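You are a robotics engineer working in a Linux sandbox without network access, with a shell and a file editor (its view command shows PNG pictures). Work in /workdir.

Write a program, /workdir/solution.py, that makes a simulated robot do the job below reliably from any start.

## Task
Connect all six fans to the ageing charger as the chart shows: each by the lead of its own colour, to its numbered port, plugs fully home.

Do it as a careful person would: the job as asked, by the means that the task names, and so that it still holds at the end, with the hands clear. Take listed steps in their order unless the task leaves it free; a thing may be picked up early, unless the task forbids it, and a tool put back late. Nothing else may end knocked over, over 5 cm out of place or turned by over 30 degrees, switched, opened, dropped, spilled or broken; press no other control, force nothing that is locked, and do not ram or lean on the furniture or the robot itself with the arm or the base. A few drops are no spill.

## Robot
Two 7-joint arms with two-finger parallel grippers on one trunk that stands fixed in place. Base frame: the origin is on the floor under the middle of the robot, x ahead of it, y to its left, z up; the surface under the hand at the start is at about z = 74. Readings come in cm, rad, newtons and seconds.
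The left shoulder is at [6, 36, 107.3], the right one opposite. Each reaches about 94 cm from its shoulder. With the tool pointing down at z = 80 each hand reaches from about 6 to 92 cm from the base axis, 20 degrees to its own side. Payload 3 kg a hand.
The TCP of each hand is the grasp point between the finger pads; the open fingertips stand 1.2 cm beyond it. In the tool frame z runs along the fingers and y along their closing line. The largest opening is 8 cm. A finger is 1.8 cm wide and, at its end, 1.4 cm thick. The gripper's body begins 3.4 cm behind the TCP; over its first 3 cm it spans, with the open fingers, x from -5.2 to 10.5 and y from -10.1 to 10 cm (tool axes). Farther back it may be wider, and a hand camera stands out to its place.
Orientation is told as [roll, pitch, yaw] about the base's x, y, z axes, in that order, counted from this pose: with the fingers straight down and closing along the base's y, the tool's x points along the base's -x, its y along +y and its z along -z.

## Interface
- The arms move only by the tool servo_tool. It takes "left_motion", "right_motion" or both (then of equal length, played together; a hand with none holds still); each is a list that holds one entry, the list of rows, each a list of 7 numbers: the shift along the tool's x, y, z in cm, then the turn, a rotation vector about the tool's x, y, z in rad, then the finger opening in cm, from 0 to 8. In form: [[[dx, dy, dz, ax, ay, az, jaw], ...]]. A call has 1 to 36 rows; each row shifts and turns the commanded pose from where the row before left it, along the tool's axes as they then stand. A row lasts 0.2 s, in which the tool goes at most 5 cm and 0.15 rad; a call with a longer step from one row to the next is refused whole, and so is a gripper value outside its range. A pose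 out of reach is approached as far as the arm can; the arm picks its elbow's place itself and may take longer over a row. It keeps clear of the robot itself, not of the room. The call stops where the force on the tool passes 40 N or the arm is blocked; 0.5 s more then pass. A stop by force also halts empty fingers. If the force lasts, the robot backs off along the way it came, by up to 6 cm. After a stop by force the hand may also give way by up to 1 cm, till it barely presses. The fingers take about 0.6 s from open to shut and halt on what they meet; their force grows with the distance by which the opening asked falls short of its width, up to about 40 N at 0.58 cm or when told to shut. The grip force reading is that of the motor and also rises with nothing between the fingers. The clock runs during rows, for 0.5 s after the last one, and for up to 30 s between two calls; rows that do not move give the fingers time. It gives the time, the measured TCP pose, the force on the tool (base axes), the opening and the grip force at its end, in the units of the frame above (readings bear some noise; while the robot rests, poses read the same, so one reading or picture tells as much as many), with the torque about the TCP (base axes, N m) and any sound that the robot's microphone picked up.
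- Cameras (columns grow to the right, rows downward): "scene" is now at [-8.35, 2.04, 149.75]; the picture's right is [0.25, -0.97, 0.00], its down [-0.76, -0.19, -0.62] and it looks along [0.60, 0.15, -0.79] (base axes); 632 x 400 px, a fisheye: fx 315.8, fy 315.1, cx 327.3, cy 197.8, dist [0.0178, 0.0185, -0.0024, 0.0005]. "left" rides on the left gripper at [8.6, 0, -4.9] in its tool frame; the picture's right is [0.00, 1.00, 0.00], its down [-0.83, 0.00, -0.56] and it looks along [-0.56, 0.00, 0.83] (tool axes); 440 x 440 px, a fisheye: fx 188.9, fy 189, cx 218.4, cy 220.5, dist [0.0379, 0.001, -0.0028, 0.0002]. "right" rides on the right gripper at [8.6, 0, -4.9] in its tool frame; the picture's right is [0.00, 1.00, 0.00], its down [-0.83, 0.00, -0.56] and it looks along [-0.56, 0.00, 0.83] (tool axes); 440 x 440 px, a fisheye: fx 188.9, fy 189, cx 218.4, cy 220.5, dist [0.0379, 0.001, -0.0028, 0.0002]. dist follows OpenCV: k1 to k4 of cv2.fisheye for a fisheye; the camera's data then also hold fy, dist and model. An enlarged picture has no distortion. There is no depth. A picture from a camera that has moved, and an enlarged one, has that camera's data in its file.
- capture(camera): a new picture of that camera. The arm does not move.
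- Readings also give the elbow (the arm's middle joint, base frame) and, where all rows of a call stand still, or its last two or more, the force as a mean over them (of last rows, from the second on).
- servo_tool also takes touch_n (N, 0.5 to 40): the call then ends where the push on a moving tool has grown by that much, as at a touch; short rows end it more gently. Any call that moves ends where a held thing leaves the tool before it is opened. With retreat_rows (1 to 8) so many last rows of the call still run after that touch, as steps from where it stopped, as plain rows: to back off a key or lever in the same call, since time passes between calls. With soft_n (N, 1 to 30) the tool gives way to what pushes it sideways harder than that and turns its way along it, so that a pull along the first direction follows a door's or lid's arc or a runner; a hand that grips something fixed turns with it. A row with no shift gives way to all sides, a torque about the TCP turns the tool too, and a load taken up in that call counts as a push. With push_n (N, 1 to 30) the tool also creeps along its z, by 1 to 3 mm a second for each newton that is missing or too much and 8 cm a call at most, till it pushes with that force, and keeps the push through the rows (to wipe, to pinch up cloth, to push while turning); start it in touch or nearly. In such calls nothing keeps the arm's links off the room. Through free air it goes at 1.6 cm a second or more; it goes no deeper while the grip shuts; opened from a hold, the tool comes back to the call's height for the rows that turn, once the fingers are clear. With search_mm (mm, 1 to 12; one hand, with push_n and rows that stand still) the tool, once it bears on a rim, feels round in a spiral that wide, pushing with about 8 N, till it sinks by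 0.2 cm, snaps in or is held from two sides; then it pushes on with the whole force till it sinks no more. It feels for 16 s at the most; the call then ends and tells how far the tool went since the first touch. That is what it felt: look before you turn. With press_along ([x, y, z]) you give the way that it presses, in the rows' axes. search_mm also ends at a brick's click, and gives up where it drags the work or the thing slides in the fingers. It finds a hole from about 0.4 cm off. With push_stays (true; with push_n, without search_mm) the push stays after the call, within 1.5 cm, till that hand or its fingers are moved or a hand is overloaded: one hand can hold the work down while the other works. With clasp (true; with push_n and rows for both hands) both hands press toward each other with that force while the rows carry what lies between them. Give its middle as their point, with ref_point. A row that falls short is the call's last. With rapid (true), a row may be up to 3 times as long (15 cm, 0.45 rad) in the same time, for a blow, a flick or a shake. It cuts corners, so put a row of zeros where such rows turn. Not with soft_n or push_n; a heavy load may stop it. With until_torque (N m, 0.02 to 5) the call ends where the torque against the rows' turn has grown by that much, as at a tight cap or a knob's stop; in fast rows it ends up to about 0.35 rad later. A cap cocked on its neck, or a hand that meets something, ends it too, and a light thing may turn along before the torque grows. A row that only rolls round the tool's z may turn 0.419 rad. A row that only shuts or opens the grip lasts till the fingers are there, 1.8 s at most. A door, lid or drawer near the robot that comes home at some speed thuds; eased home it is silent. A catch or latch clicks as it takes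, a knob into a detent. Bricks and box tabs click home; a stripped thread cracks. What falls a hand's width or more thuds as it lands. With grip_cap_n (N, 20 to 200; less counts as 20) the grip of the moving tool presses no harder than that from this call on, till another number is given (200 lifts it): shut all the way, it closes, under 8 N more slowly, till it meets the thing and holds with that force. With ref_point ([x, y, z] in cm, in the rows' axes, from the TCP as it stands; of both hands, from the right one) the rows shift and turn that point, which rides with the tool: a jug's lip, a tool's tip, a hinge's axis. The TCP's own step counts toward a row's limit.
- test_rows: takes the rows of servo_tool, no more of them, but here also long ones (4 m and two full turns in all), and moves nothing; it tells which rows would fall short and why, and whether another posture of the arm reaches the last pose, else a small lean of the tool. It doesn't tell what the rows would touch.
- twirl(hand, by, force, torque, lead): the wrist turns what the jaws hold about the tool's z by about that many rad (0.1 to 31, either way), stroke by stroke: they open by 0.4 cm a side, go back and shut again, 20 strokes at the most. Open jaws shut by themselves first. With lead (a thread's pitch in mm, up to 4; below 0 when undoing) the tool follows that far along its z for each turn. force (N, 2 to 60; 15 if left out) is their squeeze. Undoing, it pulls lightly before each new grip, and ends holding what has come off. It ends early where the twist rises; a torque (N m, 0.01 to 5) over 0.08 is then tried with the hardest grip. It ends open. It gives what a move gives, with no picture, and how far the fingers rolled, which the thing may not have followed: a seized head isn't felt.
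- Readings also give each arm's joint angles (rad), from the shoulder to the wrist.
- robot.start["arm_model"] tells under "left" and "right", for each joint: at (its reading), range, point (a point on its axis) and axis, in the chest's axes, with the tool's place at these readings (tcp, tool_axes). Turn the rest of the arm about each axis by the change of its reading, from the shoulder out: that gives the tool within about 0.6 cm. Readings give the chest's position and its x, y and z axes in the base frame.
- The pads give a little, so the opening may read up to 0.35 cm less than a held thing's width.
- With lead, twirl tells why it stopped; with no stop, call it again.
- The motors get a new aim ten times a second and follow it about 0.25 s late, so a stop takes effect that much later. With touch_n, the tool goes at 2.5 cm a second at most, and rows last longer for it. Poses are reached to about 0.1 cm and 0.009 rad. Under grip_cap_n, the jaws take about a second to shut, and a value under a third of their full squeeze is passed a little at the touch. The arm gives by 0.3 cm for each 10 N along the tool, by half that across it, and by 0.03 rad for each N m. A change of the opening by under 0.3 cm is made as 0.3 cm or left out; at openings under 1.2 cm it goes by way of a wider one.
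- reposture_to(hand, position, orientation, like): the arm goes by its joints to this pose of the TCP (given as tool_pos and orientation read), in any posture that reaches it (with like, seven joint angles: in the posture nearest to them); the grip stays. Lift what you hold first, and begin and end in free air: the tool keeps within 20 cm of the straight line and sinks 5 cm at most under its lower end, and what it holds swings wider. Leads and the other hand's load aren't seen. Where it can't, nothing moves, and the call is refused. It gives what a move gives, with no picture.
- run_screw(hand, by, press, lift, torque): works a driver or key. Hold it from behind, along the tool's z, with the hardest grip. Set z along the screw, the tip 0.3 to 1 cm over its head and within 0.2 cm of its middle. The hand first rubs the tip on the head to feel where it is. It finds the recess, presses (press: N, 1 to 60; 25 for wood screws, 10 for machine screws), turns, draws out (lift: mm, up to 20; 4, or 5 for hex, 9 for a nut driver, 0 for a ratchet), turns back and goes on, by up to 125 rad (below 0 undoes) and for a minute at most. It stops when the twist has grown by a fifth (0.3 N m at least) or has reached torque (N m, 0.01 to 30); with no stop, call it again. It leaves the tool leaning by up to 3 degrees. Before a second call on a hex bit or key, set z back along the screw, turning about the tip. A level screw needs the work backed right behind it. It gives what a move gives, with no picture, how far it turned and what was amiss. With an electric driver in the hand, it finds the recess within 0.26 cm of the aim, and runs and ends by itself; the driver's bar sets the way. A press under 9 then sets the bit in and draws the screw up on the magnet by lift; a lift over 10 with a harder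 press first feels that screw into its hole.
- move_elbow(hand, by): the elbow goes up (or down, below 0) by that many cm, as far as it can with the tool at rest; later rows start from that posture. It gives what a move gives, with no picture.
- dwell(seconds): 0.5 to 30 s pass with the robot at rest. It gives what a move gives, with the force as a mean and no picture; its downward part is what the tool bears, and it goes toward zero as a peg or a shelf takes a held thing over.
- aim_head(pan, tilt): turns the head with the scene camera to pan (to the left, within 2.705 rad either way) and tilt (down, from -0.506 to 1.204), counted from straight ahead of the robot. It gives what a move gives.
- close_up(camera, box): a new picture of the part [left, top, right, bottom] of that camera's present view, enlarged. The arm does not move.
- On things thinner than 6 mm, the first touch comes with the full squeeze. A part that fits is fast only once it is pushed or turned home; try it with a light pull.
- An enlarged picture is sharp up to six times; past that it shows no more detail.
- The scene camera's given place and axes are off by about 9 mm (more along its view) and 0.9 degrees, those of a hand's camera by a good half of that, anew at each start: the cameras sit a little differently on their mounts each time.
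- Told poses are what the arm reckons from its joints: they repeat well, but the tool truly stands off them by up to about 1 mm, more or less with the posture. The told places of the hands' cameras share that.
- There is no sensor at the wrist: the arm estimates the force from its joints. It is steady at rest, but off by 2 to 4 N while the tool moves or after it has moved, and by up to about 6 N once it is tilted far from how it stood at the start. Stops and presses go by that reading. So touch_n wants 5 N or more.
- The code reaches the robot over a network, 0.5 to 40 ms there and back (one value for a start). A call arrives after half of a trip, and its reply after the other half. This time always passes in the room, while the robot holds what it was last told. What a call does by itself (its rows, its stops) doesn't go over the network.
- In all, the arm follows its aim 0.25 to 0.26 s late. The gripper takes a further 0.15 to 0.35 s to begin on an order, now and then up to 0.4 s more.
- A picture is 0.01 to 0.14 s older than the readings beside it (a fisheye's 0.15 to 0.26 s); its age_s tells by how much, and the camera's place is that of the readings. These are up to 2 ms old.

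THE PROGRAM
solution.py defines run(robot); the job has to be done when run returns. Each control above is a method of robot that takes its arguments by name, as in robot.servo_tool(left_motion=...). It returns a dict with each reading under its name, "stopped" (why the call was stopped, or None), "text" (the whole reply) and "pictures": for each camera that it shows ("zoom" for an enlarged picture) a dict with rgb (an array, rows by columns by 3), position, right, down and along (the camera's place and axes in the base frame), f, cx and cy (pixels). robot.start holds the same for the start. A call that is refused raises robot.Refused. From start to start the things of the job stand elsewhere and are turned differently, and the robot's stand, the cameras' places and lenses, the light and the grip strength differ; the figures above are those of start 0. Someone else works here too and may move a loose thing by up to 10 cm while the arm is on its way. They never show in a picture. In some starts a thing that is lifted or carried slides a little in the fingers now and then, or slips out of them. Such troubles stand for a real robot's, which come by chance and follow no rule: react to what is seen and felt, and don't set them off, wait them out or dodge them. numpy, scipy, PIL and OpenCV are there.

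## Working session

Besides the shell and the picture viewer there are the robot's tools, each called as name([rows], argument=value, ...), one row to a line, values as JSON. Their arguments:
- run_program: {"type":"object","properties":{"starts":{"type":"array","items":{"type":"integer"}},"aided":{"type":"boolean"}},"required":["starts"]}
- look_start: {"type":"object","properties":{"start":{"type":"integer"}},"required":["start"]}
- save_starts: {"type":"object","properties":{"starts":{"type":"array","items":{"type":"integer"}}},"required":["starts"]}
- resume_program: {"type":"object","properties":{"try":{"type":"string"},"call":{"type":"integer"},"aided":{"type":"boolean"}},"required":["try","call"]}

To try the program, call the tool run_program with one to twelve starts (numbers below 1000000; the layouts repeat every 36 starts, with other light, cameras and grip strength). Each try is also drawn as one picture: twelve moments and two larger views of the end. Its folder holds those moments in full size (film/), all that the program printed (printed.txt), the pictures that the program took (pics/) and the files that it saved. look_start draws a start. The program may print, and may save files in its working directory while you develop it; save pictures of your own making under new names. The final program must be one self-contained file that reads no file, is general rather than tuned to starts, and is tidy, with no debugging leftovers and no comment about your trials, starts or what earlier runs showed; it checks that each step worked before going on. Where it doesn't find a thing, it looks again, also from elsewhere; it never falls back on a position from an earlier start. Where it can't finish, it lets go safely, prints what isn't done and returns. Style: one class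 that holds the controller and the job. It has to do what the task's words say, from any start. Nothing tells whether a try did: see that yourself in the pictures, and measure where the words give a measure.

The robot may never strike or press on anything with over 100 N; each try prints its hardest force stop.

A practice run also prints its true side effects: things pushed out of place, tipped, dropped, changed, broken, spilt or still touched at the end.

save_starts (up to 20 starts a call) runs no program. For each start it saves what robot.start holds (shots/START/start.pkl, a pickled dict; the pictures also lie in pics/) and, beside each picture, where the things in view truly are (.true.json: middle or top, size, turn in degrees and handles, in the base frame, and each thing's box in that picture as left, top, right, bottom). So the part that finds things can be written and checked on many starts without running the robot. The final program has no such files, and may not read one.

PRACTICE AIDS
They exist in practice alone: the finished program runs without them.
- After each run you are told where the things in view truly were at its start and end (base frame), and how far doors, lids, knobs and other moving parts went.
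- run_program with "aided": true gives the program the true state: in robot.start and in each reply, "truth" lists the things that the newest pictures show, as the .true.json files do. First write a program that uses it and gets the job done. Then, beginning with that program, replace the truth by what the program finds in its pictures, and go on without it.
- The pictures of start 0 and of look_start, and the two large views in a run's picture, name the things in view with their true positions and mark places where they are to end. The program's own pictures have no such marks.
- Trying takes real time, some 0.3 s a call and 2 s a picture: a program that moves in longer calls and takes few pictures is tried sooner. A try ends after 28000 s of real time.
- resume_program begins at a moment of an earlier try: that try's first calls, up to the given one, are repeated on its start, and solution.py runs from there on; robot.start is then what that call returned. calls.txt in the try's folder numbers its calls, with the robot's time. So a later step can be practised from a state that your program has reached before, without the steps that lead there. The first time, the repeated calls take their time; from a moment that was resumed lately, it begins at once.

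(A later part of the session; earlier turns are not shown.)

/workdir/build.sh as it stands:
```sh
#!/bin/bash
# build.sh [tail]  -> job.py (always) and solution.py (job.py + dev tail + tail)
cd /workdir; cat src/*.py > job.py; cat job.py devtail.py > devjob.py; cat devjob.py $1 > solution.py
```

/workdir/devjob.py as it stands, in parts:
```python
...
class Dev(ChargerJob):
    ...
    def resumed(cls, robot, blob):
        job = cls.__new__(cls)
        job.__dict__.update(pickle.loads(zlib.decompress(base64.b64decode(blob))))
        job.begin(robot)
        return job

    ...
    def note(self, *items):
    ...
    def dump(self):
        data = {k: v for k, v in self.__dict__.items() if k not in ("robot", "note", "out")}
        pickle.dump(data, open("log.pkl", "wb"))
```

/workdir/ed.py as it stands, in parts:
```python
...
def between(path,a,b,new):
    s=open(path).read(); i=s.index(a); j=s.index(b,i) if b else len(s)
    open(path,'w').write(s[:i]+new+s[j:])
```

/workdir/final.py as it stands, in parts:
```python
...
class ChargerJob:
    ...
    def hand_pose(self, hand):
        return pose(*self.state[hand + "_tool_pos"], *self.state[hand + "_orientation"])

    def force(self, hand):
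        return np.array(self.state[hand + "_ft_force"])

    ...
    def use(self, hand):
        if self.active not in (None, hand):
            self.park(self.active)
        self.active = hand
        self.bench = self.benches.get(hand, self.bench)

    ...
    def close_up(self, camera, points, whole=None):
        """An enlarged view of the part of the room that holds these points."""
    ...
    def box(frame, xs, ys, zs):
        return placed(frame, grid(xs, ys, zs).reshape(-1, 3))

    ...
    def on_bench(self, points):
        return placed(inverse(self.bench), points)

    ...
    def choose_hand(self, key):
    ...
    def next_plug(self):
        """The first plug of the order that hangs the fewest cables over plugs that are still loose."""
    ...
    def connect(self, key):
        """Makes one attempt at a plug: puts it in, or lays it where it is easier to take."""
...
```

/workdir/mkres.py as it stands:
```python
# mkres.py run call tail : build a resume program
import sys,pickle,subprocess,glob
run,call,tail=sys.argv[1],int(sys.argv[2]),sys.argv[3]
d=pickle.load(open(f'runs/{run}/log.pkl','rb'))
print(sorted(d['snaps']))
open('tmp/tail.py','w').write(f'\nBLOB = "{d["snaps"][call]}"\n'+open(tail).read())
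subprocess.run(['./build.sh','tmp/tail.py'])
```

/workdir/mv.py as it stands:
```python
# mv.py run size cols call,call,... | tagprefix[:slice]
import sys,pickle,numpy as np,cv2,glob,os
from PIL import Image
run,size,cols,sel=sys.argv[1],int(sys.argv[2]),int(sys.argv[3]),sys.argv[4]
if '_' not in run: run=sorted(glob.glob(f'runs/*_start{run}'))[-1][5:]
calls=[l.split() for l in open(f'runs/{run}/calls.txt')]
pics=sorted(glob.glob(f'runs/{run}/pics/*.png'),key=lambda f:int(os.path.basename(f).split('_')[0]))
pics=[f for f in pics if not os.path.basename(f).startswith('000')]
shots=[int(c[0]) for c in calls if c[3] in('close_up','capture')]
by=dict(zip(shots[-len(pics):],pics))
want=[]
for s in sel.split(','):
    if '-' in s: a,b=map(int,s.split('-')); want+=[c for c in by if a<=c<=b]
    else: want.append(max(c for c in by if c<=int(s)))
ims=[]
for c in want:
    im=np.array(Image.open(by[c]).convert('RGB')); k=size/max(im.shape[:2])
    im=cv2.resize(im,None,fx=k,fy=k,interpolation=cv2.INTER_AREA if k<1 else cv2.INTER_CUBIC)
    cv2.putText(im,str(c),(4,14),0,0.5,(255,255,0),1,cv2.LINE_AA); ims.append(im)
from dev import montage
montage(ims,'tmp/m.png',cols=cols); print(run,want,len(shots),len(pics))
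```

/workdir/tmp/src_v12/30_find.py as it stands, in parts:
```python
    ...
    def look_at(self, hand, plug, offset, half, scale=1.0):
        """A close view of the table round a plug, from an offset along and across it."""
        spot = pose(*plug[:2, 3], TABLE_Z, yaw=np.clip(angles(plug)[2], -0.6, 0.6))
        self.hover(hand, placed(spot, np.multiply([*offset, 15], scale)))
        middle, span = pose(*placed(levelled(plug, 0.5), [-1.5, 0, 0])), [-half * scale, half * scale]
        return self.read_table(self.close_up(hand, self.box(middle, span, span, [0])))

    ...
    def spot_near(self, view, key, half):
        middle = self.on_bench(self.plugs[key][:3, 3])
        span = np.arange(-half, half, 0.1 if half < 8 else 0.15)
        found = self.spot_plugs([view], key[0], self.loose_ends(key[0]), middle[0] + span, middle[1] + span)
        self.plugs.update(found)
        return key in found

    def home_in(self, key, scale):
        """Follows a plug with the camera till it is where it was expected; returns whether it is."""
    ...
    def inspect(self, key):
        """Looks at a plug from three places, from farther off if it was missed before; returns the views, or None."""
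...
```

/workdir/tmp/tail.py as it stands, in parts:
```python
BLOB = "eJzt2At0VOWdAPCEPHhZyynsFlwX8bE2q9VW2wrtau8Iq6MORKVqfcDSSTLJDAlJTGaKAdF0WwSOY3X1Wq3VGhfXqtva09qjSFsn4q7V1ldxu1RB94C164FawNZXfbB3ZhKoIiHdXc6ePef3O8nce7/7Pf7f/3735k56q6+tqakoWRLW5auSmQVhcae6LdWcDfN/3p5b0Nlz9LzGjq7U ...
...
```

View /workdir/tmp/m.png

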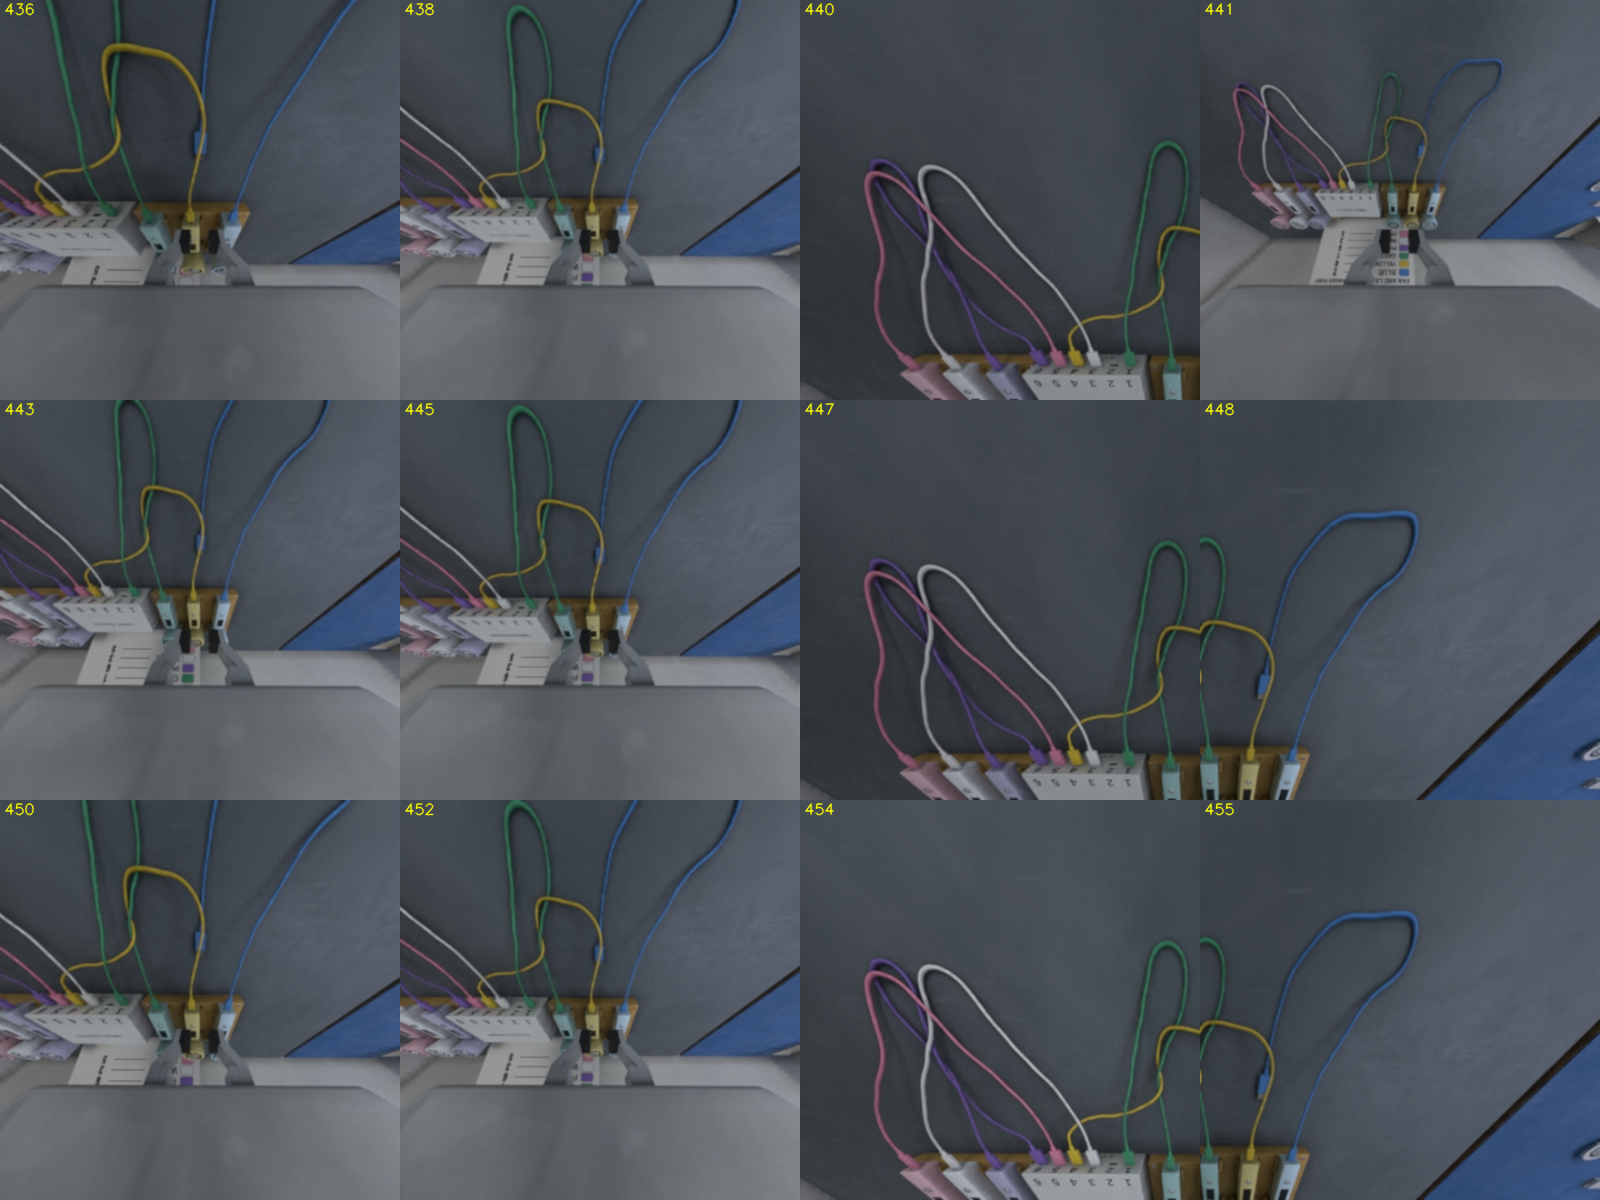

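```bash
cd /workdir && cat > tmp/e5.py <<'EOF'
from ed import *
between('src/30_find.py','    def home_in(','    def inspect(','''    def home_in(self, key, scale):
        """Follows a plug with the camera, from the side where it is hidden; returns whether it is where expected."""
        for aside in (4, -4, 0):
            hand, expected = self.choose_hand(key), self.plugs[key]
            self.use(hand)
            seen = (self.spot_near(self.look_at(hand, expected, (-2, 0), 7, scale), key, 7.5)
                    or self.spot_near(self.look_at(hand, expected, (-3.5, aside), 12, 1.3), key, 16))
            self.note("home in", seen, self.on_bench(self.plugs[key][:3, 3]))
            if seen and np.linalg.norm((self.plugs[key] - expected)[:2, 3]) < 2.5:
                return True
        return False

''')
EOF
PYTHONPATH=$PYTHONPATH:. python3 tmp/e5.py && ./build.sh t3.py
```

```text
(no output)
```

run_program(starts=[28,64,100,136,69,105,67,70])

```text
start 28: the program ran to its end; ended at 688 s after 548 calls; force stops 0; side effects: none; picture: runs/070_start28/film.png
truly, at the start (base frame, cm): blue charge lead middle [38.7, 33.7, 74.2]; blue wide plug middle [52.2, 30.1, 74.4], turned -96.0 degrees; blue narrow plug middle [52.6, 34.1, 74.4], turned -96.0 degrees; yellow charge lead middle [37.9, 15.8, 74.2]; yellow wide plug middle [51.7, 18.4, 74.4], turned -78.0 degrees; yellow narrow plug middle [50.0, 22.2, 74.4], turned -78.0 degrees; green charge lead middle [38.9, 16.1, 74.4]; green wide plug middle [51.0, 9.3, 74.4], turned -110.0 degrees; green narrow plug middle [52.3, 12.9, 74.4], turned -107.0 degrees; purple charge lead middle [43.8, 4.2, 74.4]; purple wide plug middle [57.4, 8.2, 74.4], turned -105.0 degrees; purple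 narrow plug middle [56.3, 4.4, 74.4], turned -105.0 degrees; white charge lead middle [44.8, 2.7, 74.2]; white wide plug middle [57.8, -2.2, 74.4], turned -119.0 degrees; white narrow plug middle [55.8, -5.7, 74.4], turned -119.0 degrees; pink charge lead middle [35.7, -18.6, 74.2]
truly, at the end (base frame, cm): blue charge lead middle [49.8, 24.6, 76.1]; blue wide plug middle [61.8, 11.5, 78.0], turned -90.0 degrees; blue narrow plug middle [61.9, 35.5, 79.0], turned -90.0 degrees; yellow charge lead middle [52.1, 20.8, 76.7]; yellow wide plug middle [61.7, 5.5, 77.9], turned -90.0 degrees; yellow narrow plug middle [61.9, 28.5, 79.0], turned -90.0 degrees; green charge lead middle [48.7, 19.0, 75.7]; green wide plug middle [61.7, 14.5, 78.0], turned -92.0 degrees; green narrow plug middle [61.9, 21.5, 79.0], turned -90.0 degrees; purple charge lead middle [49.8, -7.2, 75.8]; purple wide plug middle [61.7, -0.5, 77.9], turned -90.0 degrees; purple narrow plug middle [61.9, -7.5, 79.0], turned -90.0 degrees; white charge lead middle [49.5, -3.2, 76.0]; white wide plug middle [61.7, 8.5, 77.9], turned -90.0 degrees; white narrow plug middle [61.9, -14.5, 79.0], turned -90.0 degrees; pink charge lead middle [49.7, -9.7, 76.2]
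All six fans are connected as the chart shows.
seated 12 attempts 14 real 946

start 64: the program ran to its end; ended at 572 s after 458 calls; force stops 0; side effects: none; picture: runs/070_start64/film.png
truly, at the start (base frame, cm): blue charge lead middle [38.7, 33.7, 74.2]; blue wide plug middle [52.2, 30.1, 74.4], turned -96.0 degrees; blue narrow plug middle [52.6, 34.1, 74.4], turned -96.0 degrees; yellow charge lead middle [37.9, 15.8, 74.2]; yellow wide plug middle [51.7, 18.4, 74.4], turned -78.0 degrees; yellow narrow plug middle [50.0, 22.2, 74.4], turned -78.0 degrees; green charge lead middle [38.9, 16.1, 74.4]; green wide plug middle [51.0, 9.3, 74.4], turned -110.0 degrees; green narrow plug middle [52.3, 12.9, 74.4], turned -107.0 degrees; purple charge lead middle [43.8, 4.2, 74.4]; purple wide plug middle [57.4, 8.2, 74.4], turned -105.0 degrees; purple narrow plug middle [56.3, 4.4, 74.4], turned -105.0 degrees; white charge lead middle [44.8, 2.7, 74.2]; white wide plug middle [57.8, -2.2, 74.4], turned -119.0 degrees; white narrow plug middle [55.8, -5.7, 74.4], turned -119.0 degrees; pink charge lead middle [35.7, -18.6, 74.2]
truly, at the end (base frame, cm): blue charge lead middle [49.6, 23.8, 76.2]; blue wide plug middle [61.7, 11.5, 78.0], turned -90.0 degrees; blue narrow plug middle [61.9, 35.6, 79.0], turned -90.0 degrees; yellow charge lead middle [49.6, 17.4, 76.1]; yellow wide plug middle [61.8, 5.5, 78.0], turned -90.0 degrees; yellow narrow plug middle [61.9, 28.5, 79.0], turned -90.0 degrees; green charge lead middle [48.5, 19.0, 75.9]; green wide plug middle [61.7, 14.5, 78.0], turned -92.0 degrees; green narrow plug middle [61.9, 21.6, 79.0], turned -90.0 degrees; purple charge lead middle [49.7, -7.7, 76.3];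 purple wide plug middle [61.7, -0.5, 78.1], turned -90.0 degrees; purple narrow plug middle [61.9, -7.5, 79.0], turned -90.0 degrees; white charge lead middle [49.7, -3.2, 75.8]; white wide plug middle [61.7, 8.5, 78.0], turned -89.0 degrees; white narrow plug middle [61.9, -14.5, 79.0], turned -90.0 degrees; pink charge lead middle [49.7, -10.0, 76.0]
All six fans are connected as the chart shows.
seated 12 attempts 12 real 683

start 100: the program ran to its end; ended at 691 s after 541 calls; force stops 0; side effects: none; picture: runs/070_start100/film.png
truly, at the start (base frame, cm): blue charge lead middle [38.7, 33.7, 74.2]; blue wide plug middle [52.2, 30.1, 74.4], turned -96.0 degrees; blue narrow plug middle [52.6, 34.1, 74.4], turned -96.0 degrees; yellow charge lead middle [37.9, 15.8, 74.2]; yellow wide plug middle [51.7, 18.4, 74.4], turned -78.0 degrees; yellow narrow plug middle [50.0, 22.2, 74.4], turned -78.0 degrees; green charge lead middle [38.9, 16.1, 74.4]; green wide plug middle [51.0, 9.3, 74.4], turned -110.0 degrees; green narrow plug middle [52.3, 12.9, 74.4], turned -107.0 degrees; purple charge lead middle [43.8, 4.2, 74.4]; purple wide plug middle [57.4, 8.2, 74.4], turned -105.0 degrees; purple narrow plug middle [56.3, 4.4, 74.4], turned -105.0 degrees; white charge lead middle [44.8, 2.7, 74.2]; white wide plug middle [57.8, -2.2, 74.4], turned -119.0 degrees; white narrow plug middle [55.8, -5.7, 74.4], turned -119.0 degrees; pink charge lead middle [35.7, -18.6, 74.2]
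truly, at the end (base frame, cm): blue charge lead middle [49.8, 24.6, 76.1]; blue wide plug middle [61.7, 11.5, 78.0], turned -90.0 degrees; blue narrow plug middle [61.9, 35.4, 79.0], turned -90.0 degrees; yellow charge lead middle [52.0, 20.8, 76.7]; yellow wide plug middle [61.7, 5.5, 77.9], turned -90.0 degrees; yellow narrow plug middle [61.9, 28.4, 79.0], turned -90.0 degrees; green charge lead middle [48.7, 18.9, 75.7]; green wide plug middle [61.8, 14.5, 78.0], turned -90.0 degrees; green narrow plug middle [61.9, 21.4, 79.0], turned -90.0 degrees; purple charge lead middle [49.9, -7.4, 75.9]; purple wide plug middle [61.7, -0.6, 78.0], turned -87.0 degrees; purple narrow plug middle [61.9, -7.5, 79.0], turned -90.0 degrees; white charge lead middle [49.5, -3.3, 76.1]; white wide plug middle [61.7, 8.5, 78.0], turned -90.0 degrees; white narrow plug middle [61.9, -14.6, 79.0], turned -90.0 degrees; pink charge lead middle [49.7, -9.7, 76.3]
All six fans are connected as the chart shows.
seated 12 attempts 14 real 898

start 136: the program ran to its end; ended at 682 s after 536 calls; force stops 0; side effects: none; picture: runs/070_start136/film.png
truly, at the start (base frame, cm): blue charge lead middle [38.7, 33.7, 74.2]; blue wide plug middle [52.2, 30.1, 74.4], turned -96.0 degrees; blue narrow plug middle [52.6, 34.1, 74.4], turned -96.0 degrees; yellow charge lead middle [37.9, 15.8, 74.2]; yellow wide plug middle [51.7, 18.4, 74.4], turned -78.0 degrees; yellow narrow plug middle [49.9, 22.2, 74.4], turned -78.0 degrees; green charge lead middle [38.9, 16.2, 74.4]; green wide plug middle [51.0, 9.3, 74.4], turned -110.0 degrees; green narrow plug middle [52.3, 13.0, 74.4], turned -107.0 degrees; purple charge lead middle [43.8, 4.2, 74.4];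 purple wide plug middle [57.4, 8.2, 74.4], turned -105.0 degrees; purple narrow plug middle [56.3, 4.4, 74.4], turned -105.0 degrees; white charge lead middle [44.8, 2.8, 74.2]; white wide plug middle [57.8, -2.2, 74.4], turned -119.0 degrees; white narrow plug middle [55.8, -5.7, 74.4], turned -119.0 degrees; pink charge lead middle [35.7, -18.6, 74.2]
truly, at the end (base frame, cm): blue charge lead middle [49.8, 24.6, 76.0]; blue wide plug middle [61.8, 11.5, 78.0], turned -90.0 degrees; blue narrow plug middle [61.9, 35.5, 79.0], turned -90.0 degrees; yellow charge lead middle [52.0, 20.9, 76.6]; yellow wide plug middle [61.7, 5.6, 77.8], turned -92.0 degrees; yellow narrow plug middle [61.9, 28.4, 79.0], turned -90.0 degrees; green charge lead middle [48.7, 19.1, 75.7]; green wide plug middle [61.7, 14.6, 78.0], turned -93.0 degrees; green narrow plug middle [61.9, 21.5, 79.0], turned -90.0 degrees; purple charge lead middle [50.6, -8.5, 76.2]; purple wide plug middle [61.7, -0.5, 77.9], turned -90.0 degrees; purple narrow plug middle [61.9, -7.5, 79.0], turned -90.0 degrees; white charge lead middle [49.6, -3.2, 75.7]; white wide plug middle [61.7, 8.5, 78.0], turned -90.0 degrees; white narrow plug middle [61.9, -14.4, 79.0], turned -92.0 degrees; pink charge lead middle [49.7, -10.0, 76.1]
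All six fans are connected as the chart shows.
seated 12 attempts 14 real 919

start 69: the program ran to its end; ended at 818 s after 611 calls; force stops 1, the hardest at 235 N; side effects: none; picture: runs/070_start69/film.png
truly, at the start (base frame, cm): blue charge lead middle [48.3, 28.9, 74.4]; blue wide plug middle [62.3, 28.2, 74.4], turned -84.0 degrees; blue narrow plug middle [61.7, 32.1, 74.4], turned -84.0 degrees; yellow charge lead middle [44.5, 26.2, 74.2]; yellow wide plug middle [55.2, 17.3, 74.4], turned -123.0 degrees; yellow narrow plug middle [57.3, 20.7, 74.4], turned -123.0 degrees; green charge lead middle [50.5, 16.3, 74.4]; green wide plug middle [62.9, 10.4, 74.4], turned -107.0 degrees; green narrow plug middle [64.0, 14.3, 74.4], turned -107.0 degrees; purple charge lead middle [50.6, 9.3, 74.2]; purple wide plug middle [63.7, 4.6, 74.4], turned -118.0 degrees; purple narrow plug middle [61.8, 1.1, 74.4], turned -118.0 degrees; white charge lead middle [42.3, -10.8, 74.2]; white wide plug middle [56.2, -9.6, 74.4], turned -94.0 degrees; white narrow plug middle [55.9, -13.6, 74.4], turned -94.0 degrees; pink charge lead middle [50.3, -26.3, 74.2]
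truly, at the end (base frame, cm): blue charge lead middle [54.9, 18.7, 76.2]; blue wide plug middle [66.8, 6.5, 78.0], turned -90.0 degrees; blue narrow plug middle [66.9, 30.6, 79.0], turned -90.0 degrees; yellow charge lead middle [55.1, 14.7, 76.1]; yellow wide plug middle [66.8, 0.5, 78.0], turned -90.0 degrees; yellow narrow plug middle [66.9, 23.5, 78.9], turned -90.0 degrees; green charge lead middle [54.1, 16.0, 75.9]; green wide plug middle [66.7, 9.6, 78.0], turned -94.0 degrees; green narrow plug middle [66.9, 16.4, 79.0], turned -90.0 degrees; purple charge lead middle [54.7, -6.8, 75.9]; purple wide plug middle [66.7, -5.6, 78.0], turned -86.0 degrees; purple narrow plug middle [66.9, -12.4, 79.0], turned -91.0 degrees; white charge lead middle [54.6, -8.1, 76.0]; white wide plug middle [66.7, 3.6, 78.0], turned -93.0 degrees; white narrow plug middle [66.9, -19.5, 79.0], turned -90.0 degrees; pink charge lead middle [54.8, -15.4, 76.0]
All six fans are connected as the chart shows.
seated 12 attempts 18 real 1164

start 105: the program ran to its end; ended at 1317 s after 965 calls; force stops 0; side effects: none; picture: runs/070_start105/film.png
truly, at the start (base frame, cm): blue charge lead middle [48.3, 28.9, 74.4]; blue wide plug middle [62.3, 28.2, 74.4], turned -84.0 degrees; blue narrow plug middle [61.7, 32.1, 74.4], turned -84.0 degrees; yellow charge lead middle [44.5, 26.3, 74.2]; yellow wide plug middle [55.2, 17.3, 74.4], turned -123.0 degrees; yellow narrow plug middle [57.3, 20.7, 74.4], turned -123.0 degrees; green charge lead middle [50.5, 16.3, 74.4]; green wide plug middle [62.9, 10.5, 74.4], turned -107.0 degrees; green narrow plug middle [64.0, 14.3, 74.4], turned -107.0 degrees; purple charge lead middle [50.6, 9.3, 74.2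]; purple wide plug middle [63.7, 4.6, 74.4], turned -118.0 degrees; purple narrow plug middle [61.8, 1.1, 74.4], turned -118.0 degrees; white charge lead middle [42.3, -10.7, 74.2]; white wide plug middle [56.2, -9.6, 74.4], turned -94.0 degrees; white narrow plug middle [55.9, -13.6, 74.4], turned -94.0 degrees; pink charge lead middle [50.3, -26.3, 74.2]
truly, at the end (base frame, cm): blue charge lead middle [54.8, 17.7, 76.3]; blue wide plug middle [66.8, 6.5, 78.0], turned -90.0 degrees; blue narrow plug middle [66.9, 30.5, 79.0], turned -90.0 degrees; yellow charge lead middle [54.6, 13.7, 76.0]; yellow wide plug middle [66.7, 0.6, 77.9], turned -92.0 degrees; yellow narrow plug middle [66.9, 23.5, 79.0], turned -90.0 degrees; green charge lead middle [54.1, 11.1, 75.5]; green wide plug middle [66.7, 9.6, 78.0], turned 87.0 degrees; green narrow plug middle [59.3, 18.2, 74.6], turned -76.0 degrees; purple charge lead middle [54.7, -6.8, 75.8]; purple wide plug middle [66.7, -5.6, 78.0], turned -86.0 degrees; purple narrow plug middle [66.9, -12.5, 79.0], turned -90.0 degrees; white charge lead middle [54.6, -8.2, 75.9]; white wide plug middle [66.8, 3.5, 78.0], turned -90.0 degrees; white narrow plug middle [66.9, -19.4, 79.0], turned -90.0 degrees; pink charge lead middle [54.8, -15.4, 76.0]
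Not done: the green lead is not fully home in its fan.
seated 11 attempts 29 real 1691

start 67: the program ran to its end; ended at 689 s after 521 calls; force stops 0; side effects: none; picture: runs/070_start67/film.png
truly, at the start (base frame, cm): blue charge lead middle [45.1, 18.1, 74.2]; blue wide plug middle [59.0, 19.2, 74.4], turned -77.0 degrees; blue narrow plug middle [58.1, 23.1, 74.4], turned -77.0 degrees; yellow charge lead middle [56.0, 15.2, 74.3]; yellow wide plug middle [69.3, 16.4, 74.4], turned -89.0 degrees; yellow narrow plug middle [69.2, 20.4, 74.4], turned -89.0 degrees; green charge lead middle [53.6, 9.1, 74.2]; green wide plug middle [65.9, 2.7, 74.4], turned -109.0 degrees; green narrow plug middle [67.2, 6.5, 74.4], turned -109.0 degrees; purple charge lead middle [49.0, -1.8, 74.2]; purple wide plug middle [62.9, -3.2, 74.4], turned -104.0 degrees; purple narrow plug middle [61.9, -7.1, 74.4], turned -104.0 degrees; white charge lead middle [47.1, -16.0, 74.2]; white wide plug middle [60.9, -13.7, 74.4], turned -89.0 degrees; white narrow plug middle [60.9, -17.7, 74.4], turned -89.0 degrees; pink charge lead middle [55.1, -33.2, 74.2]
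truly, at the end (base frame, cm): blue charge lead middle [59.6, 13.6, 76.2]; blue wide plug middle [71.8, 1.5, 78.0], turned -90.0 degrees; blue narrow plug middle [71.9, 25.5, 79.0], turned -90.0 degrees; yellow charge lead middle [59.6, 6.5, 75.9]; yellow wide plug middle [71.7, -4.5, 78.0], turned -91.0 degrees; yellow narrow plug middle [71.9, 18.5, 79.0], turned -90.0 degrees; green charge lead middle [59.1, 11.3, 75.6]; green wide plug middle [71.7, 4.5, 77.9], turned -90.0 degrees; green narrow plug middle [71.9, 11.5, 79.0], turned -90.0 degrees; purple charge lead middle [58.4, -14.2, 75.9]; purple wide plug middle [71.7, -10.6, 78.0], turned -87.0 degrees; purple narrow plug middle [71.9, -17.5, 79.0], turned -90.0 degrees; white charge lead middle [59.6, -13.3, 75.8]; white wide plug middle [71.7, -1.5, 78.0], turned -90.0 degrees; white narrow plug middle [71.9, -24.4, 79.0], turned -90.0 degrees; pink charge lead middle [59.7, -19.8, 76.1]
All six fans are connected as the chart shows.
seated 12 attempts 15 real 880

start 70: the program ran to its end; ended at 598 s after 466 calls; force stops 0; side effects: none; picture: runs/070_start70/film.png
truly, at the start (base frame, cm): blue charge lead middle [40.1, 25.2, 74.3]; blue wide plug middle [52.6, 19.8, 74.4], turned -110.0 degrees; blue narrow plug middle [54.2, 23.4, 74.4], turned -104.0 degrees; yellow charge lead middle [42.9, 18.3, 74.2]; yellow wide plug middle [53.8, 9.4, 74.4], turned -121.0 degrees; yellow narrow plug middle [55.5, 13.1, 74.4], turned -121.0 degrees; green charge lead middle [41.1, 1.7, 74.3]; green wide plug middle [55.0, 1.3, 74.4], turned -85.0 degrees; green narrow plug middle [54.4, 5.5, 74.4], turned -89.0 degrees; purple charge lead middle [44.6, -1.0, 74.2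]; purple wide plug middle [56.6, -7.9, 74.4], turned -128.0 degrees; purple narrow plug middle [54.1, -11.0, 74.4], turned -129.0 degrees; white charge lead middle [42.2, -12.0, 74.2]; white wide plug middle [55.3, -16.8, 74.4], turned -119.0 degrees; white narrow plug middle [53.4, -20.3, 74.4], turned -119.0 degrees; pink charge lead middle [32.7, -27.6, 74.1]
truly, at the end (base frame, cm): blue charge lead middle [49.8, 12.0, 76.2]; blue wide plug middle [61.7, 1.5, 78.0], turned -92.0 degrees; blue narrow plug middle [61.9, 25.5, 79.0], turned -90.0 degrees; yellow charge lead middle [49.6, 8.7, 76.3]; yellow wide plug middle [61.7, -4.4, 78.0], turned -92.0 degrees; yellow narrow plug middle [61.9, 18.5, 79.0], turned -90.0 degrees; green charge lead middle [51.3, 1.9, 75.9]; green wide plug middle [61.7, 4.6, 78.0], turned -93.0 degrees; green narrow plug middle [61.9, 11.5, 79.0], turned -90.0 degrees; purple charge lead middle [51.5, -8.2, 75.6]; purple wide plug middle [61.7, -10.6, 78.0], turned -87.0 degrees; purple narrow plug middle [61.9, -17.4, 78.9], turned -90.0 degrees; white charge lead middle [49.8, -13.5, 75.9]; white wide plug middle [61.7, -1.4, 78.0], turned -92.0 degrees; white narrow plug middle [61.9, -24.5, 79.0], turned -90.0 degrees; pink charge lead middle [49.7, -19.8, 76.1]
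All six fans are connected as the chart shows.
seated 12 attempts 14 real 795
```

```bash
cd /workdir; grep -n -B14 -A14 "LIMIT" runs/070_start69/notes.txt | cut -c1-220; grep -h "hardest" -r runs/*/printed.txt | head
```

```text
153-324 #247 step -0.15 [-0.414 -0.006 -0.002] 0.008 [-8.   0.8 -0.9] False
154-325 #248 step 0.1 [-0.254 -0.016 -0.01 ] 0.01 [-12.2   0.9   0.5] False
155-326 #249 step 0.35 [ 0.086  0.024 -0.017] 0.008 [-8.5 -0.1 -1.2] True
156-327 #250 step 0.6 [ 0.136  0.004 -0.027] 0.011 [-14.1   1.3   0.5] True
157-327 #250 push [np.float64(0.13612247337556876), np.float64(14.09980075378571)] [ 0.136  0.004 -0.027] [-14.1   1.3   0.5] snap
158-330 #254 pads [0. 0.]
159-330 #254 ===== ('yellow', 'wide') 130.41 139.7
160-332 #256 home in True [-12.945  15.354   0.5  ]
161-339 #262 inspect ('yellow', 'wide') left 0.884 [-12.832  15.36    0.411] [-0.005  0.01  -0.579]
162-339 #262 grip (np.float64(2.85), -1.8, np.float64(0.13), np.float64(2.4), np.True_, array([ 0.005,  0.   , -0.   ]))
163-339 #262 entry None
164-346 #265 down [ 0.007  0.029 -0.016] [0.019 0.086 0.021]
165-348 #266 took 1.54 [ 1.772  0.002 -0.84 ]
166-348 #266 unhook -0.0
167:348 #267 stopped stopped in row 2 ( LIMIT None
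168-348 #267 lay [-14.331  16.341   1.401] -0.579
169-352 #269 fell short left [0.705 0.773 1.1  ] [ 0.009 -0.033  0.01 ] [-0.4  1.2 -1.4]
170-357 #274 pads [0. 0.]
171-357 #274 ===== ('yellow', 'wide') 135.02 139.69
172-359 #276 home in True [-7.325 19.255  0.5  ]
173-361 #278 home in True [-7.625 19.155  0.5  ]
174-368 #284 inspect ('yellow', 'wide') left 1.0 [-7.684 19.266  0.803] [1.551 0.003 0.251]
175-368 #284 topple -1.0 -0.238 [(np.True_, False), (np.True_, True)]
176-368 #284 grip (np.float64(2.0), -0.5, np.float64(0.12), np.float64(1.63), False, array([-1.551,  0.   ,  0.   ]))
177-372 #286 anchor [-24.25  24.  ] 18.0 True
178-372 #286 entry [0. 0.]
179-382 #293 down [ 0.02   0.001 -0.05 ] [ 0.014 -0.026  0.047]
180-383 #294 took 0.78 [ 0.49   0.    -0.563]
181-383 #294 unhook 0.0
```

```bash
cd /workdir && grep -v " step \| pads \| seat \|home in" runs/070_start105/notes.txt | sed -n '/green/,$p' | cut -c1-200 | awk '/=====/{p=($0~/green/)} p' | head -170
```

```text
397 #312 ===== ('green', 'narrow') 126.6 139.7
408 #322 inspect ('green', 'narrow') left 1.0 [-1.918  8.184  1.149] [-0.952  0.409  1.285]
408 #322 topple -1.0 -0.336 [(False, True), (False, True)]
408 #322 grip (np.float64(4.13), -5.0, np.float64(3.48), np.float64(1.4), False, array([ 0.972, -0.336, -0.268]))
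412 #324 anchor [-9.5  -4.75] 18.0 True
412 #324 entry [1. 1.]
424 #331 stopped stopped in row 2 ( touch 7
424 #331 down [ 0.261 -0.27   0.094] [0.228 0.22  0.436]
464 #359 ===== ('green', 'narrow') 139.79 128.9
477 #368 inspect ('green', 'narrow') left 0.995 [-1.83   7.163  1.186] [-1.028  0.468  1.178]
477 #368 topple -1.0 -0.293 [(False, True), (False, True)]
477 #368 grip (np.float64(4.36), -4.0, np.float64(3.14), np.float64(1.4), False, array([ 1.071, -0.276, -0.385]))
481 #370 anchor [-10.  -5.] 18.0 True
481 #370 entry [ 0.5 -0. ]
492 #377 down [-0.057 -0.02  -0.001] [ 0.058 -0.072  0.211]
524 #402 ===== ('green', 'narrow') 139.8 128.8
538 #411 inspect ('green', 'narrow') left 1.0 [-2.258  6.72   1.065] [-1.167  0.349  1.089]
538 #411 topple -1.0 -0.255 [(False, True), (False, True)]
538 #411 grip (np.float64(5.23), -6.0, np.float64(3.49), np.float64(1.4), False, array([ 1.161, -0.383, -0.216]))
542 #413 anchor [-12.    -5.25] 18.0 True
542 #413 entry [0.  0.5]
552 #420 down [-0.11   0.092 -0.127] [ 0.009 -0.049  0.187]
586 #445 ===== ('green', 'narrow') 139.8 128.69
600 #454 inspect ('green', 'narrow') left 1.0 [-2.578  7.229  1.022] [-1.058  0.345  1.234]
600 #454 topple -1.0 -0.345 [(False, True), (False, True)]
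600 #454 grip (np.float64(8.44), -6.0, np.float64(3.22), np.float64(1.68), False, array([ 1.076, -0.231, -0.269]))
603 #456 anchor [-19.75   6.25] 18.0 True
603 #456 entry [-1.5  0. ]
614 #463 stopped stopped in row 2 ( touch 7
614 #463 down [ 0.59   0.127 -0.09 ] [-0.306  0.528  0.6  ]
648 #487 ===== ('green', 'wide') 139.8 128.81
657 #495 inspect ('green', 'wide') right 1.0 [-5.765  6.408  0.412] [-0.018  0.006 -0.346]
657 #495 grip (np.float64(0.0), -1.1, np.float64(0.13), np.float64(2.41), np.True_, array([ 0.018,  0.   , -0.   ]))
657 #495 entry [-1.  0.]
669 #504 down [ 0.104 -0.005 -0.054] [-0.009  0.013  0.035]
670 #505 took 1.49 [ 1.005  0.    -0.949]
670 #505 unhook -3.167
676 #509 held 0.815 1.49 [ 1.05  -0.025 -0.936] [-0.002 -0.013 -0.   ] prior [ 1.005  0.    -0.949] [ 0.    -0.003  0.   ]
676 #509 mouth [-0.    0.02  0.02]
686 #517 push [np.float64(0.10039051852836887), np.float64(16.70272877296983)] [ 0.101  0.    -0.018] [-8.3 -1.7 -1.1] snap
689 #521 ===== ('green', 'narrow') 139.81 119.59
703 #530 inspect ('green', 'narrow') left 0.843 [-2.897  8.468  1.02 ] [-1.123  0.262  1.007]
703 #530 topple -1.0 -0.491 [(False, False), (False, False)]
703 #530 grip (np.float64(8.55), -4.0, np.float64(2.27), np.float64(3.76), False, array([ 1.038,  0.601, -0.611]))
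708 #532 anchor [-20.5   3. ] 18.0 True
708 #532 entry [ 0. -0.]
721 #544 down [0.008 0.068 0.005] [ 0.012 -0.     0.025]
836 #627 ===== ('green', 'narrow') 129.11 139.79
844 #635 inspect ('green', 'narrow') left 0.712 [-2.458  6.988  1.013] [ 1.202 -0.241 -2.333]
844 #635 topple 1.0 0 [(False, False), (False, False)]
844 #635 grip None
844 #635 ===== ('green', 'narrow') 121.0 139.79
860 #644 inspect ('green', 'narrow') right 0.667 [-2.42   7.023  1.012] [-1.158  0.231  0.805]
860 #644 topple -1.0 -1.281 [(False, False), (False, False)]
860 #644 grip (np.float64(6.33), -7.0, np.float64(3.23), np.float64(1.4), False, array([ 1.113, -0.488, -0.025]))
865 #646 anchor [-14.5   -3.75] 18.0 True
865 #646 entry [-1.  0.]
875 #653 down [ 0.068  0.102 -0.016] [ 0.078 -0.017 -0.024]
912 #679 ===== ('green', 'narrow') 139.7 128.71
926 #688 inspect ('green', 'narrow') left 0.704 [-2.559  6.916  0.95 ] [ 0.958 -0.191 -2.319]
926 #688 topple 1.0 0 [(False, False), (False, False)]
926 #688 grip None
926 #688 ===== ('green', 'narrow') 120.99 139.79
943 #697 inspect ('green', 'narrow') right 0.694 [-2.566  6.92   0.913] [-0.928  0.196  0.816]
943 #697 topple -1.0 -0.925 [(False, False), (False, False)]
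943 #697 grip (np.float64(10.52), -7.0, np.float64(2.88), np.float64(3.76), False, array([ 0.925,  0.216, -0.404]))
948 #699 anchor [-15.75  -4.  ] 18.0 True
948 #699 entry None
953 #702 down [ 0.034  0.033 -0.022] [0.054 0.061 0.002]
954 #703 took 0.2 [ 6.89   0.401 -3.106]
954 #703 unhook -4.5
956 #704 lay [-15.572  16.332   1.4  ] 1.563
1007 #735 ===== ('green', 'narrow') 139.6 128.5
1025 #749 ===== ('green', 'narrow') 137.99 139.69
1036 #759 inspect ('green', 'narrow') left 0.0 [-3.75  6.95  0.5 ] [ 0.     0.    -0.211]
1039 #762 ===== ('green', 'narrow') 138.01 139.69
1051 #772 inspect ('green', 'narrow') left 0.0 [-3.75  6.95  0.5 ] [ 0.     0.    -0.211]
1060 #779 ===== ('green', 'narrow') 139.19 137.41
1079 #792 inspect ('green', 'narrow') left 0.539 [-14.731  10.401   1.2  ] [-0.215  0.534 -0.438]
1079 #792 grip (np.float64(0.09), -0.8, np.float64(1.16), np.float64(2.11), np.True_, array([0.215, 0.   , 0.   ]))
1079 #792 entry [-1.5  2. ]
1092 #800 down [-0.023 -0.01  -0.028] [0.012 0.032 0.021]
1096 #805 ===== ('green', 'narrow') 129.8 139.68
1106 #813 inspect ('green', 'narrow') left 0.897 [-14.933  10.48    0.378] [ 0.026 -0.006 -0.264]
1106 #813 grip (np.float64(2.23), 0.9, np.float64(0.13), np.float64(2.02), False, array([-0.026,  0.   ,  0.   ]))
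1110 #815 anchor [-23.25   7.  ] 18.0 False
1110 #815 entry [-1.  1.]
1121 #823 down [-0.04  -0.038 -0.024] [ 0.011 -0.041 -0.015]
1122 #824 took 1.1 [-0.909  0.    -0.941]
1122 #824 unhook 0.0
1124 #825 lay [-7.501 17.499  1.4  ] 0.586
1133 #831 ===== ('green', 'narrow') 132.61 139.68
1142 #839 inspect ('green', 'narrow') left 0.996 [-8.614 16.361  0.728] [0.84  0.044 0.378]
1142 #839 topple 1.0 0.515 [(np.True_, True), (np.True_, True)]
1147 #842 stopped stopped in row 4 ( touch 6
1149 #843 rolled [0.05  0.296 1.271] [-5.2 -1.1  6.3]
1150 #844 rolled [0.033 0.548 0.8  ] [-4.4 -1.9  6.4]
1152 #845 rolled [0.101 0.844 0.769] [-3.4 -5.   8.6]
1154 #846 rolled [0.08  1.454 0.22 ] [-3.1 -1.5  1.8]
1155 #848 ===== ('green', 'narrow') 133.61 139.68
1164 #856 inspect ('green', 'narrow') left 1.0 [-8.691 16.219  0.657] [ 0.559 -0.004  0.272]
1164 #856 grip (np.float64(0.0), -0.8, np.float64(0.18), np.float64(2.16), np.True_, array([-0.559,  0.   , -0.   ]))
1164 #856 entry None
1170 #859 down [-0.005  0.027 -0.022] [ 0.051 -0.022  0.072]
1171 #860 took 1.22 [ 0.734  0.    -0.697]
1171 #860 unhook -0.0
1176 #864 held 0.6 1.22 [ 0.861 -0.112 -0.691] [ 0.208 -0.    -0.004] prior [ 0.734  0.    -0.697] [ 0.    -0.002  0.   ]
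1176 #864 mouth [0.   0.   0.02]
1185 #871 push [np.float64(-0.2607653389798061), np.float64(29.498451872479002)] [-0.241 -0.054 -0.085] [-29.5  -0.8   2.5] None
1189 #875 held 0.628 1.22 [ 0.785 -0.137 -0.702] [ 0.359 -0.008 -0.007] prior [ 0.861 -0.112 -0.691] [ 0.208 -0.    -0.004]
1189 #875 lay [-9.464 16.002  1.403] 0.272
1231 #903 pressing ('blue', 'narrow')
1239 #909 push [np.float64(-0.0031409661907978773), np.float64(29.596393992370203)] [ 0.027 -0.003 -0.077] [-29.6  -1.9   3.3] None
1250 #918 pressing ('white', 'wide')
1258 #924 push [np.float64(0.06744183239190149), np.float64(28.900884755620996)] [ 0.097 -0.014 -0.067] [-28.9   0.5   4.2] None
1274 #934 pressing ('pink', 'wide')
1280 #939 push [np.float64(0.12598882894311936), np.float64(15.900164756362202)] [ 0.126  0.063 -0.06 ] [-15.9  -0.3   2.3] None
```

```bash
cd /workdir && ls runs/070_start69; sed -n '262,272p' runs/070_start69/calls.txt | cut -c1-400; cat runs/070_start69/printed.txt; python3 mv.py 070_start69 500 3 256-278
```

```text
calls.txt
film
film.png
log.pkl
notes.txt
pics
printed.txt
solution.py
262 339.2 s close_up
263 342.9 s servo_tool
264 344.7 s servo_tool
265 346.4 s servo_tool
266 347.6 s servo_tool
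267 348.5 s servo_tool
268 350.6 s servo_tool
269 352.2 s dwell
270 353.5 s servo_tool
271 354.6 s servo_tool
272 355.6 s servo_tool
All six fans are connected as the chart shows.
seated 12 attempts 18 real 1164
070_start69 [256, 258, 260, 262, 274, 276, 278] 153 153
```

View /workdir/tmp/m.png

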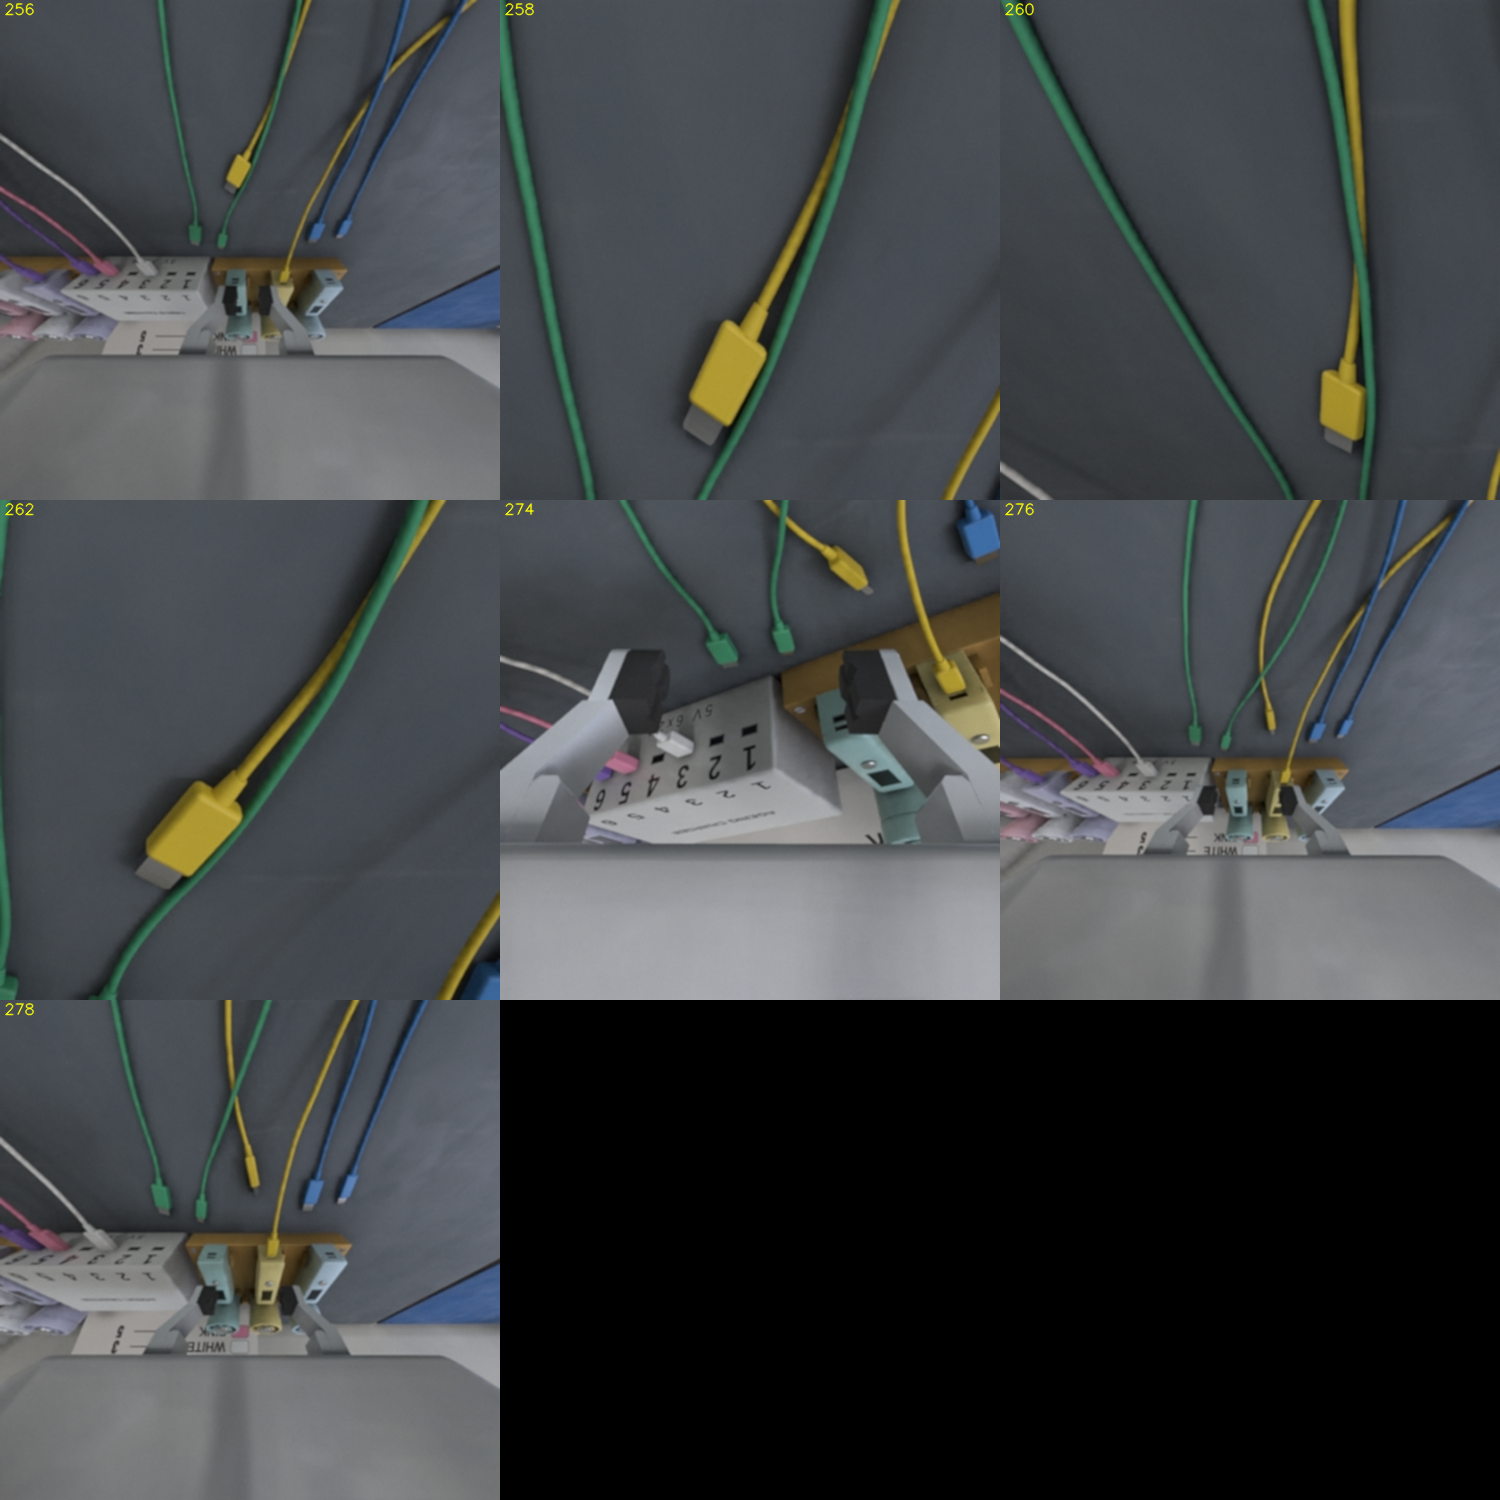

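```bash
cd /workdir && cat > t15.py <<'EOF'


def run(robot):
    job = Dev.resumed(robot, BLOB)
    key = job.next_plug()
    plain = job.call

    def call(control, **arguments):
        stopped = plain(control, **arguments)
        hand = job.active
        job.note("call", control, job.hand_pose(hand)[:3, 3], job.force(hand), job.state[hand + "_moment"], job.state[hand + "_grip_width"], job.state[hand + "_grip_force"], stopped)
        return stopped

    job.call = call
    plain_take = job.take

    def take(hand, key, *rest):
        took = plain_take(hand, key, *rest)
        job.close_up(hand, job.box(job.plugs[key], [-3, 2], [-3, 3], [0]))
        return took

    job.take = take
    try:
        job.connect(key)
    finally:
        del job.call, job.take
        job.dump()
EOF
python3 mkres.py 070_start69 254 t15.py
```

```text
[33, 54, 81, 108, 136, 164, 191, 226, 254, 274, 301, 328, 357, 379, 407, 439, 464, 510]
```

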